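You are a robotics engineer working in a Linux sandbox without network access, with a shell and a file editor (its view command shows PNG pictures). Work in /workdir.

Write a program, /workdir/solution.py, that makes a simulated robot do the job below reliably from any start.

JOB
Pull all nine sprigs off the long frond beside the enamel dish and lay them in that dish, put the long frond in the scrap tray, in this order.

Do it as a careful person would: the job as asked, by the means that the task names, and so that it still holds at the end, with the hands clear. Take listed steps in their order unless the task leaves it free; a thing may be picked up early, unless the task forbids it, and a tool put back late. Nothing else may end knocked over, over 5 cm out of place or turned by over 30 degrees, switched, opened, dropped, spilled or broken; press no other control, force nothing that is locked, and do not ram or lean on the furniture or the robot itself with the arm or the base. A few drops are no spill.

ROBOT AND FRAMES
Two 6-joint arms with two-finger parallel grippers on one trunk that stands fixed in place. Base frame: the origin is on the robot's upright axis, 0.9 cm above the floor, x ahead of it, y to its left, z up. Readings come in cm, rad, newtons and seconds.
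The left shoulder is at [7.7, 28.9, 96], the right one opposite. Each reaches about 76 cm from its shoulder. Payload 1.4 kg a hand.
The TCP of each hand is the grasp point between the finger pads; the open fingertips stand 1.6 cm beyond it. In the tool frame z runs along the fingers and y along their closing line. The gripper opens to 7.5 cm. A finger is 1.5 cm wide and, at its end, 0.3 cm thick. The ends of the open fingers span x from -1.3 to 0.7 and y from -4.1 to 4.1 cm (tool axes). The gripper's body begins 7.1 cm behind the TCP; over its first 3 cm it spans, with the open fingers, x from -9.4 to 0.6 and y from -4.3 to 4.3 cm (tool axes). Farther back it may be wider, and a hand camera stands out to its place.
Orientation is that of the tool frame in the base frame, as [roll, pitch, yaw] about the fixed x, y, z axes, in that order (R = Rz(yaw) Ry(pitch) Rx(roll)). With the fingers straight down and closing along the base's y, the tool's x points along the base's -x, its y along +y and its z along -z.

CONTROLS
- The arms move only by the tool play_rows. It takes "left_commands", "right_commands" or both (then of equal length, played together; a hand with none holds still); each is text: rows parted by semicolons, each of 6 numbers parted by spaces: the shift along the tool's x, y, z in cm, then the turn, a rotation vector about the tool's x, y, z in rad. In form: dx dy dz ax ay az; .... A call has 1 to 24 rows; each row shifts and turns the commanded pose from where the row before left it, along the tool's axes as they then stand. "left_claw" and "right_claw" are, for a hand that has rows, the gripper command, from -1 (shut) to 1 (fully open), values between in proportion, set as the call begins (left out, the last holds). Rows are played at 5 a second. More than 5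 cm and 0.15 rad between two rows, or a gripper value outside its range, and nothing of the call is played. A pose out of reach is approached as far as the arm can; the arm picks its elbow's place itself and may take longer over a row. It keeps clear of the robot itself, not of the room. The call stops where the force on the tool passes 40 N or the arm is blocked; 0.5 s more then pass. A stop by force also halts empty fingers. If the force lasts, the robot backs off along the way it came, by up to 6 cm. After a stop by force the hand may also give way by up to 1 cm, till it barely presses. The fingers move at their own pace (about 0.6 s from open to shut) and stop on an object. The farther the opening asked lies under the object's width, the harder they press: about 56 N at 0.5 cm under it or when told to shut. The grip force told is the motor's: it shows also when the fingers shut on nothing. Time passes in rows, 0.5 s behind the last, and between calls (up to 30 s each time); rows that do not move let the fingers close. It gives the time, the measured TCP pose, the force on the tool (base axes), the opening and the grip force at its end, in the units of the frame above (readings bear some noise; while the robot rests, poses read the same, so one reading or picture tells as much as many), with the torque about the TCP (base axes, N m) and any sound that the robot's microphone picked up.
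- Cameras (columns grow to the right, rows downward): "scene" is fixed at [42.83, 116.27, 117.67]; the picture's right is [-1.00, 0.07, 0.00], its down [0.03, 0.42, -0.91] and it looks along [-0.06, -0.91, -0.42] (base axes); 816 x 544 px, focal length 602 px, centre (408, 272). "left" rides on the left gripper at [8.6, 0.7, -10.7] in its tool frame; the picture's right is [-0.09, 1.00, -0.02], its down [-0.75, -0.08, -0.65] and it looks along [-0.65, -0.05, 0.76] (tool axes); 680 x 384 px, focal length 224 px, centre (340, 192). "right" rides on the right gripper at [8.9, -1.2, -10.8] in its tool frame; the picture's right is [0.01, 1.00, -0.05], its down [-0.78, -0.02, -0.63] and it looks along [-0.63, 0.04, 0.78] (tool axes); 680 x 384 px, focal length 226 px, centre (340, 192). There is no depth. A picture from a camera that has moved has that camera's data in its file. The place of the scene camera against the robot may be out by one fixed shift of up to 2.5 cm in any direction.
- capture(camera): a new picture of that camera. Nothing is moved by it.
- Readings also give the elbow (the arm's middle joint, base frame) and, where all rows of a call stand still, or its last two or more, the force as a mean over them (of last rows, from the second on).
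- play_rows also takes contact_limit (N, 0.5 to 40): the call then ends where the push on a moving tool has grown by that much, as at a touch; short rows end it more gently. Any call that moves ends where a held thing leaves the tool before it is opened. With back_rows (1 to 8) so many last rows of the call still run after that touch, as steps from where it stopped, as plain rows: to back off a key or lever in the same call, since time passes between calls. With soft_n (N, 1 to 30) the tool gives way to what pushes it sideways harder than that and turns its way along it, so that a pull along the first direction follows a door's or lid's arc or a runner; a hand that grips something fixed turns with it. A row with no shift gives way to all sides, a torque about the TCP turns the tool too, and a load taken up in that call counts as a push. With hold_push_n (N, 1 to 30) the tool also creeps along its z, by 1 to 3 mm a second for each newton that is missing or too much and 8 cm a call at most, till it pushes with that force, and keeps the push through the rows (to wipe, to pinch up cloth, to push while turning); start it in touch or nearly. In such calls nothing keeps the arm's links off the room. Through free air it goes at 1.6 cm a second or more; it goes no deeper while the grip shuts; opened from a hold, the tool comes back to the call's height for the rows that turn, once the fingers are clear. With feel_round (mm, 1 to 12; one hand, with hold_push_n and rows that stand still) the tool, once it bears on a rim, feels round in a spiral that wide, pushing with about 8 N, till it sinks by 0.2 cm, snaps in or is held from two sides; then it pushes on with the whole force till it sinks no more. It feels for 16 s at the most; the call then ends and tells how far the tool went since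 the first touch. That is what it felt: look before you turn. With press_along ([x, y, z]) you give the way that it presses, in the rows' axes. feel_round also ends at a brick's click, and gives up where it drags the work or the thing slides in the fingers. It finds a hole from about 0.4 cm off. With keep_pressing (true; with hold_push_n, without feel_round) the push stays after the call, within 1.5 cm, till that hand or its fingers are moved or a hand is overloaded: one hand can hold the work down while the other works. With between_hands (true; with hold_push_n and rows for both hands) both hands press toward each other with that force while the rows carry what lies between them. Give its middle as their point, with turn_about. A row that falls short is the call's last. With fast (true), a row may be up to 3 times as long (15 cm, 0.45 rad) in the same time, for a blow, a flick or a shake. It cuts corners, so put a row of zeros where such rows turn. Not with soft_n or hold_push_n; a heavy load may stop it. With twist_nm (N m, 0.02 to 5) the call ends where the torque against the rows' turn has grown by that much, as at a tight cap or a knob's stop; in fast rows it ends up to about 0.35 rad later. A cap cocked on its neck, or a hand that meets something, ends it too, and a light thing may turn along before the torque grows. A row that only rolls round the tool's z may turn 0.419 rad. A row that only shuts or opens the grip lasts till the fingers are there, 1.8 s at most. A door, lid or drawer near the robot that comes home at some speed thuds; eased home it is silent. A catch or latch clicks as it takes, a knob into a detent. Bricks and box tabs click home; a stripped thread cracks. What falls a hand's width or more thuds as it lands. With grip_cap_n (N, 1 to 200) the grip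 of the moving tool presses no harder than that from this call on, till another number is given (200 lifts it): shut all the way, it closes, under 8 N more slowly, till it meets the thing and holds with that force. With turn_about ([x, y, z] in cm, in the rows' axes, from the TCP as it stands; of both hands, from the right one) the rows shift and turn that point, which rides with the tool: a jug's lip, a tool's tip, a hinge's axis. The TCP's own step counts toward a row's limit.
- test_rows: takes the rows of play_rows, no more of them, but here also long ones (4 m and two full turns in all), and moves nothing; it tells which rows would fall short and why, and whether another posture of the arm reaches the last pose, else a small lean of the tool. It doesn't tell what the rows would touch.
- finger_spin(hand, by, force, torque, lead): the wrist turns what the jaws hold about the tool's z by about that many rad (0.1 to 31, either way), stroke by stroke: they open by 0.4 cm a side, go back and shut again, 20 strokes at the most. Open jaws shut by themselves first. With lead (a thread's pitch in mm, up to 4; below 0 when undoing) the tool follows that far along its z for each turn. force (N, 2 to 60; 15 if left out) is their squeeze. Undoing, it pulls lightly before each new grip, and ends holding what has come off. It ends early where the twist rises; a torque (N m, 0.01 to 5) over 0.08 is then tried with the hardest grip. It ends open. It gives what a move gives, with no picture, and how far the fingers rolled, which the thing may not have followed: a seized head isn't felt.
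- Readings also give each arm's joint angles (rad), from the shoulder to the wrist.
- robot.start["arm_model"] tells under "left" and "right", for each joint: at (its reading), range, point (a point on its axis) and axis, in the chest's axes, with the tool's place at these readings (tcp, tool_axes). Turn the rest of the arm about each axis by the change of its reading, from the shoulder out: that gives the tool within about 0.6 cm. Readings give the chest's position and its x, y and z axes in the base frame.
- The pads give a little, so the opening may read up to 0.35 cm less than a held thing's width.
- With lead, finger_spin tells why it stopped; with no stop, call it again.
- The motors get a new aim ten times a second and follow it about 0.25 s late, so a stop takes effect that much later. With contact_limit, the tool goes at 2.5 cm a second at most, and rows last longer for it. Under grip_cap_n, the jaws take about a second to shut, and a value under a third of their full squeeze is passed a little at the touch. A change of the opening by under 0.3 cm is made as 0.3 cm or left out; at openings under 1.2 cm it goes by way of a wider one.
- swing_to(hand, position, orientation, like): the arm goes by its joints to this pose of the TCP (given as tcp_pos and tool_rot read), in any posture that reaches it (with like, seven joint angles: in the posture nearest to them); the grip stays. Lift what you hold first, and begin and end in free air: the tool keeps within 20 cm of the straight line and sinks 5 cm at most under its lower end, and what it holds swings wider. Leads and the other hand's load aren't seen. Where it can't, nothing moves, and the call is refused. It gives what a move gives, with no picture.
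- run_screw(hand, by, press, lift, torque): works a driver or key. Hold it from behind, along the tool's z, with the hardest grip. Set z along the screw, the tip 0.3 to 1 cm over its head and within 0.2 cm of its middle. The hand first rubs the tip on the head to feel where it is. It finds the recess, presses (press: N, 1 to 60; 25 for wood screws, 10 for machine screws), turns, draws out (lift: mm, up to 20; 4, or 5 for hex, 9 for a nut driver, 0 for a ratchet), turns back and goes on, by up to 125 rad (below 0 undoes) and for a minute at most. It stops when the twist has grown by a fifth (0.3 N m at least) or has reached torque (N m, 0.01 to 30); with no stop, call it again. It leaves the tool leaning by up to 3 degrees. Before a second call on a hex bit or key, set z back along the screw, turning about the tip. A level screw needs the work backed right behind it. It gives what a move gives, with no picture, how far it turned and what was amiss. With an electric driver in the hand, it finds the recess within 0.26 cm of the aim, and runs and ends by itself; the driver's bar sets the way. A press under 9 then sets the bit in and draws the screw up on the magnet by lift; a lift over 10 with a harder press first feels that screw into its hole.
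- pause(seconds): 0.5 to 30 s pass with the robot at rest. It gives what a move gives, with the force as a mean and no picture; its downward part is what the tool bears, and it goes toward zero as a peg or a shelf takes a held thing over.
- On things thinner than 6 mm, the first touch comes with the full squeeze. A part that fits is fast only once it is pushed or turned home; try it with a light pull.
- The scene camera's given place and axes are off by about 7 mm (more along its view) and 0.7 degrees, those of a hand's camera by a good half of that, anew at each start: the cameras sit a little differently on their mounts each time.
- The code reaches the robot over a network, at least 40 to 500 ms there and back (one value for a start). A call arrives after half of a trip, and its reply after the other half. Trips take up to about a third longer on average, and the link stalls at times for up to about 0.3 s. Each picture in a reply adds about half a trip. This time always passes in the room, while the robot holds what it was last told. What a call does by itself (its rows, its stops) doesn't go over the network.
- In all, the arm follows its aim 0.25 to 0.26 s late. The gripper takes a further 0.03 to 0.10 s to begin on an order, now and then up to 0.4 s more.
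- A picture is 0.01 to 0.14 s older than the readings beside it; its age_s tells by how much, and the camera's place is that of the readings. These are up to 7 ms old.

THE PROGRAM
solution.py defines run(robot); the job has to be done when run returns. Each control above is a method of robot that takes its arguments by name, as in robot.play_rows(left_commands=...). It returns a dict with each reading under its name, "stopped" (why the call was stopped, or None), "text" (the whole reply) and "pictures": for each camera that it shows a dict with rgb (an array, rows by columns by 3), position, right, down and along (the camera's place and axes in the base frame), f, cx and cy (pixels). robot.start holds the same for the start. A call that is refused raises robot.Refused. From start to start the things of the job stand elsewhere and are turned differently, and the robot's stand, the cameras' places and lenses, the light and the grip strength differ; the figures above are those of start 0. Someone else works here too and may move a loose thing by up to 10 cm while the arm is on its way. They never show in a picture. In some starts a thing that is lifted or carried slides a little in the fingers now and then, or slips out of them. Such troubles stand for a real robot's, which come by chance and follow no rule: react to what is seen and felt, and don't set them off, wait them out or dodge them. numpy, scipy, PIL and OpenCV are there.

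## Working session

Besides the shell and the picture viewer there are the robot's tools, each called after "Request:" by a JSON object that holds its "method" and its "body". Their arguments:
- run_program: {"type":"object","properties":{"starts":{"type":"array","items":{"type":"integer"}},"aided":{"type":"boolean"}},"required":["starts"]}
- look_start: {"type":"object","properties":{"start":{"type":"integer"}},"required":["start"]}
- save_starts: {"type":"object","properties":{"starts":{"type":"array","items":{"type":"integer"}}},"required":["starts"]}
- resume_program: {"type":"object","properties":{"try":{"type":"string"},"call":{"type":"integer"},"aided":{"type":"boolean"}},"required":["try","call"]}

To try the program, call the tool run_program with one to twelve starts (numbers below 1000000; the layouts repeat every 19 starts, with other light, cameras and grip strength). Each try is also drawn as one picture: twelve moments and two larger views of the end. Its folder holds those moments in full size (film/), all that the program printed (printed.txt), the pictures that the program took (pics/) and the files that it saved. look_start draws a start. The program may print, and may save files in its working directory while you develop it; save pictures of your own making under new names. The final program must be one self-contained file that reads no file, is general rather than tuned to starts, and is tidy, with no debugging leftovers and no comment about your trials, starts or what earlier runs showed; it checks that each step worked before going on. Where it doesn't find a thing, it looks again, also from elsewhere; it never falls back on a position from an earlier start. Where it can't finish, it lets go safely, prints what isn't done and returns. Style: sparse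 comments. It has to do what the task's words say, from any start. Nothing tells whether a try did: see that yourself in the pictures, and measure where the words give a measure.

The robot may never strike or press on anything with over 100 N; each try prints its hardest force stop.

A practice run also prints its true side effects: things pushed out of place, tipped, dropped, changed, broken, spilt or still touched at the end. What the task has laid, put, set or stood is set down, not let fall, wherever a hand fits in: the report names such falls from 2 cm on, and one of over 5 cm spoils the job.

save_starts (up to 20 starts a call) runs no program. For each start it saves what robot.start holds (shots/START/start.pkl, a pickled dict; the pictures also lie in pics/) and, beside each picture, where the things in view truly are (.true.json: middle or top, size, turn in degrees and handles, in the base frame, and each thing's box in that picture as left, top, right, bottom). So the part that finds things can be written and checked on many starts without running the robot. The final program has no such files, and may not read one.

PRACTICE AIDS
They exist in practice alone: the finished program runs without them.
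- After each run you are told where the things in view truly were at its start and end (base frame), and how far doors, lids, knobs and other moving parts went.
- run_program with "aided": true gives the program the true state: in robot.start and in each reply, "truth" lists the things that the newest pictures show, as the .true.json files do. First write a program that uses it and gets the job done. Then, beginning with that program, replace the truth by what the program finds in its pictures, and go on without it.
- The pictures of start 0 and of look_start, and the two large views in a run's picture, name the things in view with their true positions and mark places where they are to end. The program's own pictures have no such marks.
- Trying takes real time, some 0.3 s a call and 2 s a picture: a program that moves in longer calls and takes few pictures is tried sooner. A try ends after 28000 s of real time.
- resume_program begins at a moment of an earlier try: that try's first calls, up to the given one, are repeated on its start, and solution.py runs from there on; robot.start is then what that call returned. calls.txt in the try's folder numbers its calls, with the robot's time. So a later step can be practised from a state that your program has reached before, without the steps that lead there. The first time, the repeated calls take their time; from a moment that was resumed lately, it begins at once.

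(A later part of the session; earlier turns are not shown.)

View /workdir/v/a.png

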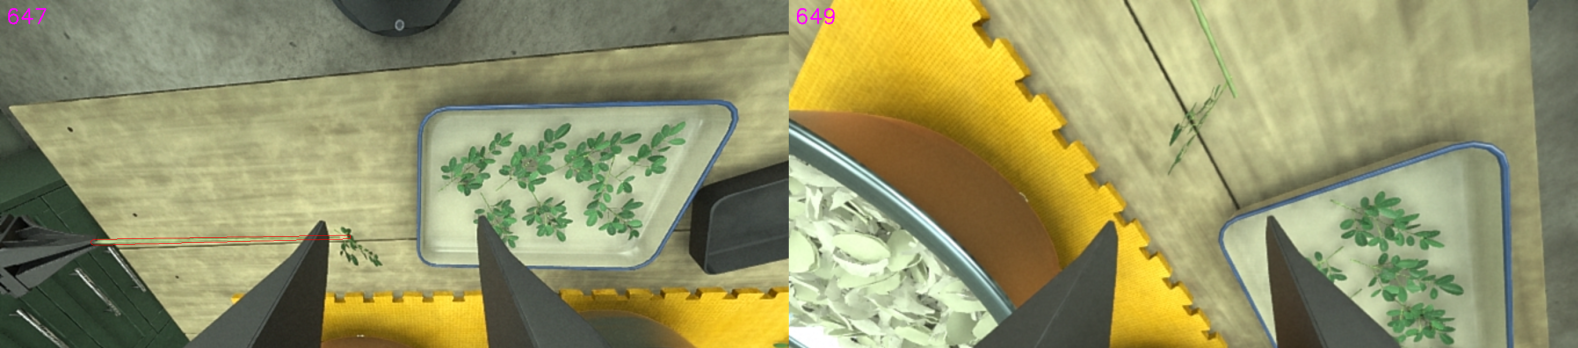

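```bash
cd /workdir && cat parts/p4_frond.py
```

```text
# ---------------------------------------------------------------- the frond's shape and pose

STEM_LENGTH, STEM_RADIUS, SPRIG_HEIGHT = 33.0, 0.3, 1.8
STEM_MIDDLE, STEM_ENDS = np.array([STEM_LENGTH / 2, 0, STEM_RADIUS]), np.outer([0, STEM_LENGTH], [1, 0, 0])
# Frond frame: from under the butt, x along the stem. Roughly where each sprig joins and has its middle.
SPRIG_ROOTS = np.outer([7.0, 7.0, 14.4, 14.4, 21.9, 21.9, 28.8, 28.8, STEM_LENGTH], [1, 0])
SPRIG_MIDDLES = np.array([[9.5, -5], [9, 5], [17, -4.5], [16.5, 5], [24.5, -4], [25, 4],
                          [32, -3.5], [32, 3], [38, 0]])
SPRIG_DIRECTIONS = lifted(unit(SPRIG_MIDDLES - SPRIG_ROOTS))
POINTS_PER_CM = 14


def sprig_distances(xy):
    along = SPRIG_DIRECTIONS[:, :2]
    offset = xy[..., None, :] - SPRIG_MIDDLES
    return np.linalg.norm(offset - np.clip(dot(offset, along), -1, 1)[..., None] * along, axis=-1)


def spot_frond(view, near, sprigs, yaw=None):
    """Rough pose of a frond with the given sprigs that lies somewhere round a spot on the bench, or None."""
    middle = np.array([STEM_LENGTH / 2, 0, SPRIG_HEIGHT / 3])

    def contrast(inner, outer):
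        return inner / max(inner.sum(), 1) - 1.5 * outer / max(outer.sum(), 1)

    def template(xy):
        xy = xy + middle[:2]
        sprig = sprig_distances(xy)[..., sprigs].min(-1, initial=99)
        stem = np.hypot(xy[..., 0] - np.clip(xy[..., 0], 0, STEM_LENGTH), xy[..., 1])
        return np.dstack([contrast(sprig < 1.9, (sprig > 2.9) & (sprig < 6)),
                          contrast(stem < 0.6, (stem > 1) & (stem < 2))])

    grid = near + plane_grid((-32, 32), (-42, 42), 2.5, middle[2])
    evidence = view.sample(blur(np.dstack([view.leaf, view.stalk]) * ~view.clutter[..., None], 1), grid)
    favour = 1 / (1 + (np.linalg.norm(grid - near, axis=-1) / 28) ** 4)
    yaws = np.arange(-np.pi, np.pi, 0.05) if yaw is None else yaw + np.arange(-1.2, 1.2, 0.03)
    score, pose = best_placement(evidence, grid, template, yaws, favour)
    note("   spot", score, pose.p, np.degrees(pose.yaw))  #dbg
    return pose @ Pose(-middle) if score > (0.35 if sprigs else 0.16) else None


def follow_features(views, grid):
    """Pixels of the same spots in several views, matched on a plane grid; nan where not seen."""
    textures, leaves, masks = [], [], []
    for view in views:
        light = view.sample(view.unhidden(view.light, 2), grid)
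        good = np.isfinite(light) & (unit(view.camera.p - grid)[..., 2] > 0.55)
        light = np.where(np.isfinite(light), light, np.nanmedian(light))
        light -= blur(light, 6)
        textures.append(np.uint8(np.clip(128 + 45 * light / np.sqrt(blur(light ** 2, 8) + 1e-3), 0, 255)))
        leaves.append(blur(np.nan_to_num(view.sample(view.leaf, grid)) * good, 3))
        masks.append(cv2.erode(np.uint8(good), disc(7)))
    flow = dict(winSize=(13, 13), maxLevel=2, flags=cv2.OPTFLOW_USE_INITIAL_FLOW)
    steps = np.array([grid[0, 1], grid[1, 0]]) - grid[0, 0]
    tracks = []
    for texture, leaf, mask in zip(textures, leaves, masks):
        spots = cv2.goodFeaturesToTrack(texture, 160, 0.05, 8, mask=mask, blockSize=7)
        if spots is None:
            continue
        spots, seen = spots[:, 0], []
        for view, other, other_leaf, other_mask in zip(views, textures, leaves, masks):
            shift = np.float32(cv2.minMaxLoc(cv2.matchTemplate(np.pad(other_leaf, 30), leaf, cv2.TM_CCORR))[3]) - 30
            there, found, error = cv2.calcOpticalFlowPyrLK(texture, other, spots, spots + shift, **flow)
            back = cv2.calcOpticalFlowPyrLK(other, texture, there, there - shift, **flow)[0]
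            good = (found[:, 0] > 0) & (error[:, 0] < 22) & (np.linalg.norm(back - spots, axis=1) < 0.5)
            good &= ndimage.map_coordinates(other_mask, there.T[::-1], order=0) > 0
            seen.append(np.where(good[:, None], view.pixels(grid[0, 0] + there @ steps), np.nan))
        tracks += [track for track in np.stack(seen, 1) if np.isfinite(track[:, 0]).sum() >= 3]
    if len(tracks) < 100:
        raise Setback("the pictures of the frond don't match")
    return np.array(tracks)


def adjust_cameras(views, stated, tracks, x):
    """Bundle adjustment that keeps the cameras near their stated poses; gives the well-fixed points."""
    seen = np.isfinite(tracks[..., 0])

    def triangulate(x):
        for view, camera, own in zip(views, stated, x[3:].reshape(-1, 6)):
            turn = 0.07 * x[:3] @ view.wrist_axes + 0.012 * own[:3]
            view.camera = camera.turned(turn, view.tool.p).shifted(0.3 * own[3:])
        rays = np.stack([view.rays(np.nan_to_num(tracks[:, i])) for i, view in enumerate(views)], 1)
        across = (np.eye(3) - rays[..., None] * rays[..., None, :]) * seen[..., None, None]
        centres = np.einsum("tvij,vj->ti", across, [view.camera.p for view in views])
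        points = np.linalg.solve(across.sum(1), centres[..., None])[..., 0]
        return points, np.nan_to_num(np.stack([view.pixels(points) for view in views], 1) - tracks)

    def misses(x, tolerance):
        errors = triangulate(x)[1]
        errors = errors / np.sqrt(1 + (errors ** 2).sum((1, 2), keepdims=True) / tolerance ** 2)
        return np.r_[errors[seen].ravel() / 0.4, x]

    for tolerance in (15, 4, 1.1):
        x = least_squares(misses, x, args=(tolerance,), max_nfev=6).x
    points, errors = triangulate(x)
    return x, points[np.abs(errors).max((1, 2)) < 0.6]


def consensus(views, images, grid):
    """What most views see at the points of a grid, and how much they disagree."""
    if len(grid) > 40:
        halves = [consensus(views, images, half) for half in np.array_split(grid, 2)]
        return [np.vstack(pair) for pair in zip(*halves)]
    samples = np.array([view.sample(image, grid) for view, image in zip(views, images)])
    steepness = np.float32([unit(view.camera.p - grid)[..., 2] for view in views])
    weights = trust = steepness ** 4 * np.isfinite(samples[..., 0]) + 1e-6
    samples = np.nan_to_num(samples)
    for _ in range(3):
        mean = (samples * trust[..., None]).sum(0) / trust.sum(0)[..., None]
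        apart = ((samples - mean) ** 2).sum(-1)
        trust = weights / (apart + 0.02)
    return mean, (weights * apart / (apart + 0.04)).sum(0) / weights.sum(0)


class Frond:
    """The leaves of each sprig as points in the frond's frame, learnt from views of it on the bench."""

    def __init__(self, views, rough):
        stated = [view.camera for view in views]
        x = np.zeros(3 + 6 * len(views))
        for _ in range(2):
            tracks = follow_features(views, rough(plane_grid((-5, 45), (-13, 13), 10, 0.5)))
            x, points = adjust_cameras(views, stated, tracks, x)
        note("   BA", len(tracks), len(points), np.degrees(0.07 * x[:3]), np.abs(x[3:]).max())  #dbg
        self.skew = 0.07 * x[:3]
        bench = self.bench_plane(views, points, rough)
        images = [np.dstack([view.unhidden(2 * view.green, 2), view.light]) for view in views]
        whole = bench(plane_grid((-3, 43), (-11, 11), 4))
        for view, image in zip(views, images):
            image -= np.nanmedian(view.sample(image, whole)[view.sample(view.unhidden(view.leaf), whole) < 0.1], 0)
        self.pose = self.stem_line(views, images, bench)
        self.sweep(views, images)
        cloud = self.cloud(range(len(SPRIG_ROOTS)))
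        note("   learnt likeness", np.array([likeness(*compare(view, self.pose, *cloud, 0.1)[2:]) for view in views]))  #dbg
        if min(likeness(*compare(view, self.pose, *cloud, 0.1)[2:]) for view in views) < 0.75:
            raise Setback("the frond moved while it was looked at")

    @staticmethod
    def bench_plane(views, points, rough):
        leafy = np.nanmedian([view.sample(cv2.dilate(view.leaf, disc(4)), points[None])[0] for view in views], 0)
        local = rough.inverse(points[leafy < 0.2]) - [20, 0, 0]
        if len(local) < 10:
            raise Setback("the bench under the frond wasn't made out")

        def misses(k):
            return np.r_[softened((local[:, 2] - local[:, :2] @ k[:2] - k[2]) / 0.1, 1.5), k[:2] / 0.02]

        plane = least_squares(misses, [0, 0, np.median(local[:, 2])]).x
        note("   plane", np.degrees(plane[:2]), plane[2], len(local), np.median(np.abs(misses(plane))))  #dbg
        return rough @ Pose().turned([plane[1], -plane[0], 0], np.array([20, 0, 0])).shifted(plane[2] * UP)

    @staticmethod
    def stem_line(views, images, bench):
        grid = plane_grid((-6, 30), (-3, 3), 20, STEM_RADIUS)
        colour = consensus(views, images, bench(grid))[0]
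        pale_green = np.clip(colour[..., 0], 0, 0.3) * np.clip(2 + colour[..., 1] / 0.25, 0, 1)
        ridge = blur(pale_green, 2)
        ridge -= (np.roll(ridge, 10, 0) + np.roll(ridge, -10, 0)) / 2
        along, columns = grid[0, :, 0], np.arange(grid.shape[1])
        lines = (np.linspace(*ends, len(along)).round().astype(int) for ends in np.ndindex(len(grid), len(grid)))
        rows = max(lines, key=lambda line: ridge[line, columns].sum())
        profile = ridge[rows, columns][along < 6]
        end = np.cumsum(profile - np.median(profile[-50:]) / 2).argmin()
        butt, ahead = grid[rows[end], end], grid[rows[-1], -1] - grid[rows[0], 0]
        note("   stem", butt, ridge[rows, columns].mean(), np.median(profile[-50:]))  #dbg
        return bench @ Pose.level(butt - STEM_RADIUS * UP, np.arctan2(ahead[1], ahead[0]))

    def sweep(self, views, images):
        """Give each spot of the frond the height at which the views agree best on its colour."""
        grid = plane_grid((3, 43), (-11, 11), POINTS_PER_CM)
        least = np.full(grid.shape[:2], np.inf)
        green = np.zeros_like(least)
        for height in np.arange(0, 2.4, 0.12):
            colour, discord = consensus(views, images, self.pose(lifted(grid[..., :2], height)))
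            discord = blur(discord, POINTS_PER_CM / 4) + blur(discord, 1) / 4
            better = discord < least
            least[better], green[better], grid[better, 2] = discord[better], colour[better, 0], height
        on_stem = (np.abs(grid[..., 1]) < 0.45) & (grid[..., 0] < STEM_LENGTH)
        leafy = np.uint8(green > np.where(on_stem, 0.8, 0.55) * np.percentile(green, 95))
        leafy = cv2.morphologyEx(leafy, cv2.MORPH_OPEN, disc(2)) > 0
        self.debug = grid, green, leafy  #dbg
        points, patch = grid[leafy], ndimage.label(leafy)[0][leafy]
        distance = sprig_distances(points[:, :2])
        votes = np.zeros((patch.max() + 1, len(SPRIG_ROOTS)))
        np.add.at(votes, (patch, distance.argmin(1)), 1)
        owner = np.where(votes[patch] > 0.25 * votes[patch].max(1, keepdims=True), distance, np.inf).argmin(1)
        self.leaves = [points[(owner == i) & (distance[:, i] < 4.3)] for i in range(len(SPRIG_ROOTS))]
        if min(len(leaves) for leaves in self.leaves) < 3 * POINTS_PER_CM ** 2:
            raise Setback("not every sprig was seen")
        self.hulls = [convex(np.vstack([leaves[:, :2], root])) for leaves, root in zip(self.leaves, SPRIG_ROOTS)]

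    def cloud(self, sprigs):
        """Points on the stem and the given sprigs, the area that each stands for, and which are leaf."""
        along, around = np.meshgrid(np.arange(0, STEM_LENGTH, 0.1), np.linspace(0, 2 * np.pi, 12, endpoint=False))
        radius = STEM_RADIUS * (1 - 0.55 * along / STEM_LENGTH)
        stem = np.dstack([along, radius * np.cos(around), STEM_RADIUS + radius * np.sin(around)]).reshape(-1, 3)
        points = np.vstack([stem] + [self.leaves[i] for i in sprigs])
        areas = np.full(len(points), POINTS_PER_CM ** -2.0)
        areas[:len(stem)] = 0.2 * radius.ravel() / len(around)
        return points, areas, np.arange(len(points)) >= len(stem)

    def outline(self, sprigs):
        """Points along the top of the stem and round the top of the given sprigs."""
        stem = lifted(np.outer(np.arange(0, STEM_LENGTH, 0.2), [1, 0]), 2 * STEM_RADIUS)
        return np.vstack([stem] + [polygon_points(self.hulls[i]) + SPRIG_HEIGHT * UP for i in sprigs])

    def track(self, view, pose, sprigs, about, spread):
        """Refine a pose until the drawn frond covers the pictured one; also tells how well it does.

        spread is the doubt about the pose: shifts along and turns about the frond's axes at a point.
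        """
        self.last = [np.zeros(6)]  #dbg
        if not sprigs:
            return track_stem(view, pose, about, spread)
        cloud, x = self.cloud(sprigs), np.zeros(6)
        for softness in np.geomspace(1.3, 0.1, 16):
            now = pose @ Pose().turned(x[3:], about).shifted(x[:3])
            where, slope, drawn, seen, share = compare(view, now, *cloud, softness)
            change = -np.c_[slope, np.cross(where - about, slope)]
            weight = 80 * share / ((0.25 * drawn.max(initial=0.01)) ** 2 + (seen - drawn) ** 2)
            x += np.linalg.solve(np.diag(spread ** -2) + change.T * weight @ change,
                                 change.T * weight @ (seen - drawn) - x / spread ** 2)
        self.last = [x]  #dbg
        return pose @ Pose().turned(x[3:], about).shifted(x[:3]), likeness(drawn, seen, share)

    def leafiness(self, view, pose):
        """How leafy each sprig's place looks; nan where it is mostly hidden or seen too flatly."""
        image = np.where(view.clutter | view.near_hand, np.nan, view.leaf)
        values = np.full(len(self.leaves), np.nan)
        for sprig, leaves in enumerate(map(pose, self.leaves)):
            seen = view.sample(image, leaves[None])
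            if np.isfinite(seen).mean() > 0.4 and unit(view.camera.p - leaves.mean(0))[2] > 0.55:
                values[sprig] = np.nanmean(seen)
        return values


def track_stem(view, pose, about, spread):
    """As Frond.track, for the bare stem: the picture is searched for its line, and that line for its ends."""
    image = view.uncluttered(view.stalk, 2)
    camera = pose.inverse(view.camera.p)
    along, offsets = np.arange(-6, STEM_LENGTH + 6, 0.2), np.arange(-6, 6, 0.08)
    axis = lifted(np.outer(along, [1, 0]), STEM_RADIUS)
    normal = unit(np.cross([1, 0, 0], camera - axis[0]))
    grid = axis + offsets[:, None, None] * normal
    stalk = view.sample(image, pose(grid))
    signs = ndimage.gaussian_filter1d(np.nan_to_num(stalk - 0.3), 1.2, axis=0)
    on_stem, columns = np.abs(along - STEM_LENGTH / 2) < STEM_LENGTH / 2, np.arange(len(along))
    weight = on_stem / np.linalg.norm(axis - camera, axis=1)

    ends = np.indices((len(offsets),) * 2).reshape(2, -1).T
    sway = np.c_[[normal] * 2, np.cross(axis[[0, -1]] - about, normal)] * spread
    surprise = dot(offsets[ends] @ np.linalg.inv(sway @ sway.T + 0.3 * np.eye(2)), offsets[ends])
    lines = [np.uint8(np.linspace(*some.T, len(along), axis=1).round()) for some in np.array_split(ends, 20)]
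    support = np.concatenate([signs[some, columns] @ weight for some in lines]) / weight.sum()
    rows = np.vstack(lines)[(support - 0.003 * surprise).argmax()]
    line, profile = grid[rows, columns], stalk[rows, columns]
    seen = np.isfinite(profile)
    found = np.flatnonzero(on_stem & (profile > 0.3))
    if len(found) < 25:
        return pose, 0.0
    plane = unit(np.cross(line[0] - camera, line[-1] - camera))
    marks = [(axis[i], plane / 0.05) for i in found[[0, -1]]]
    for end, way in ((0, -1), (STEM_LENGTH, 1)):
        i = (way * np.cumsum(signs[rows, columns]) - 0.1 * (along - end) ** 2).argmax()
        if seen[max(i - 6, 0):i + 7].all() and abs(along[i] - end) < 4 < abs(about[0] - end):
            marks.append(([end, 0, STEM_RADIUS], np.cross(plane, unit(line[i] - camera)) / 0.3))

    def moved(x):
        return Pose().turned(x[3:] * spread[3:], about).shifted(x[:3] * spread[:3])

    points, normals = map(np.array, zip(*marks))
    x = least_squares(lambda x: np.r_[dot(moved(x)(points) - camera, normals), x], np.zeros(6)).x
    note("    stem", x * spread, along[found[[0, -1]]], [m[0][0] for m in marks[2:]])  #dbg
    return pose @ moved(x), np.average(profile[seen] > 0.3, weights=weight[seen])


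def polygon_points(corners, step=0.1):
    sides = [np.linspace(a, b, int(np.linalg.norm(b - a) / step) + 1, endpoint=False)
             for a, b in zip(corners, np.roll(corners, -1, 0))]
    return lifted(np.vstack(sides))


def likeness(drawn, seen, share):
    return share @ (drawn * seen) / np.sqrt((share @ drawn ** 2) * (share @ seen ** 2) + 1e-4)


def compare(view, pose, points, areas, is_leaf, softness):
    """Draw a cloud as the view would show it, and blur drawing and picture by softness (cm).

    For pixels near the drawing: their place and the drawing's slope in the cloud's frame,
    both values, and the share that each should have in a fit.
    """
    image, tones = view.leaf, np.where(is_leaf, 1, 0.35)
    camera = pose.inverse @ view.camera
    depth = camera.inverse(points)[:, 2]
    pixels = np.round(view.pixels(pose(points))).astype(int)
    inside = (pixels >= 0).all(1) & (pixels < image.shape[::-1]).all(1) & (depth > 3)
    if not inside.any():
        return np.zeros((0, 3)), np.zeros((0, 3)), np.zeros(0), np.zeros(0), np.zeros(0)
    covers = areas * (view.f / depth) ** 2 * np.where(is_leaf, np.abs(camera.p - points)[:, 2] / depth + 0.1, 1)
    cover, toned, deep = (
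        blur(np.bincount(pixels[inside] @ [1, image.shape[1]], (covers * value)[inside], image.size)
             .reshape(image.shape), 0.7) for value in (1, tones, depth))
    drawn = toned / np.maximum(cover, 1)
    clear = np.isfinite(view.uncluttered(image, 2))
    sigma = np.clip(softness * view.f / np.percentile(depth[inside], 20), 1, 20)
    every = np.s_[::int(sigma), ::int(sigma)]
    slope = blur(np.dstack(np.gradient(drawn)[::-1]) * clear[..., None], sigma)[every]
    drawn, seen, cover, deep = np.moveaxis(
        blur(np.dstack([drawn, np.where(clear, image, drawn), cover, deep]), sigma)[every], -1, 0)
    near = (cover > 0.01 * cover.max()) & clear[every]
    rays = (np.argwhere(near)[:, ::-1] * int(sigma) - view.centre) / view.f
    local = lifted(rays, 1.0) * (deep[near] / cover[near])[:, None]
    slope = np.c_[slope[near], -dot(slope[near], rays)] * view.f / local[:, 2:]
    share = np.linalg.norm(local, axis=1) ** -2
    share /= share.sum() + 1e-3
    # Far leaves look faint in a blurred picture.
    gain = np.clip(share @ drawn[near] / (share @ seen[near] + 1e-6), 1, 3)
    return camera(local), slope @ camera.R.T, drawn[near], gain * seen[near], share
```

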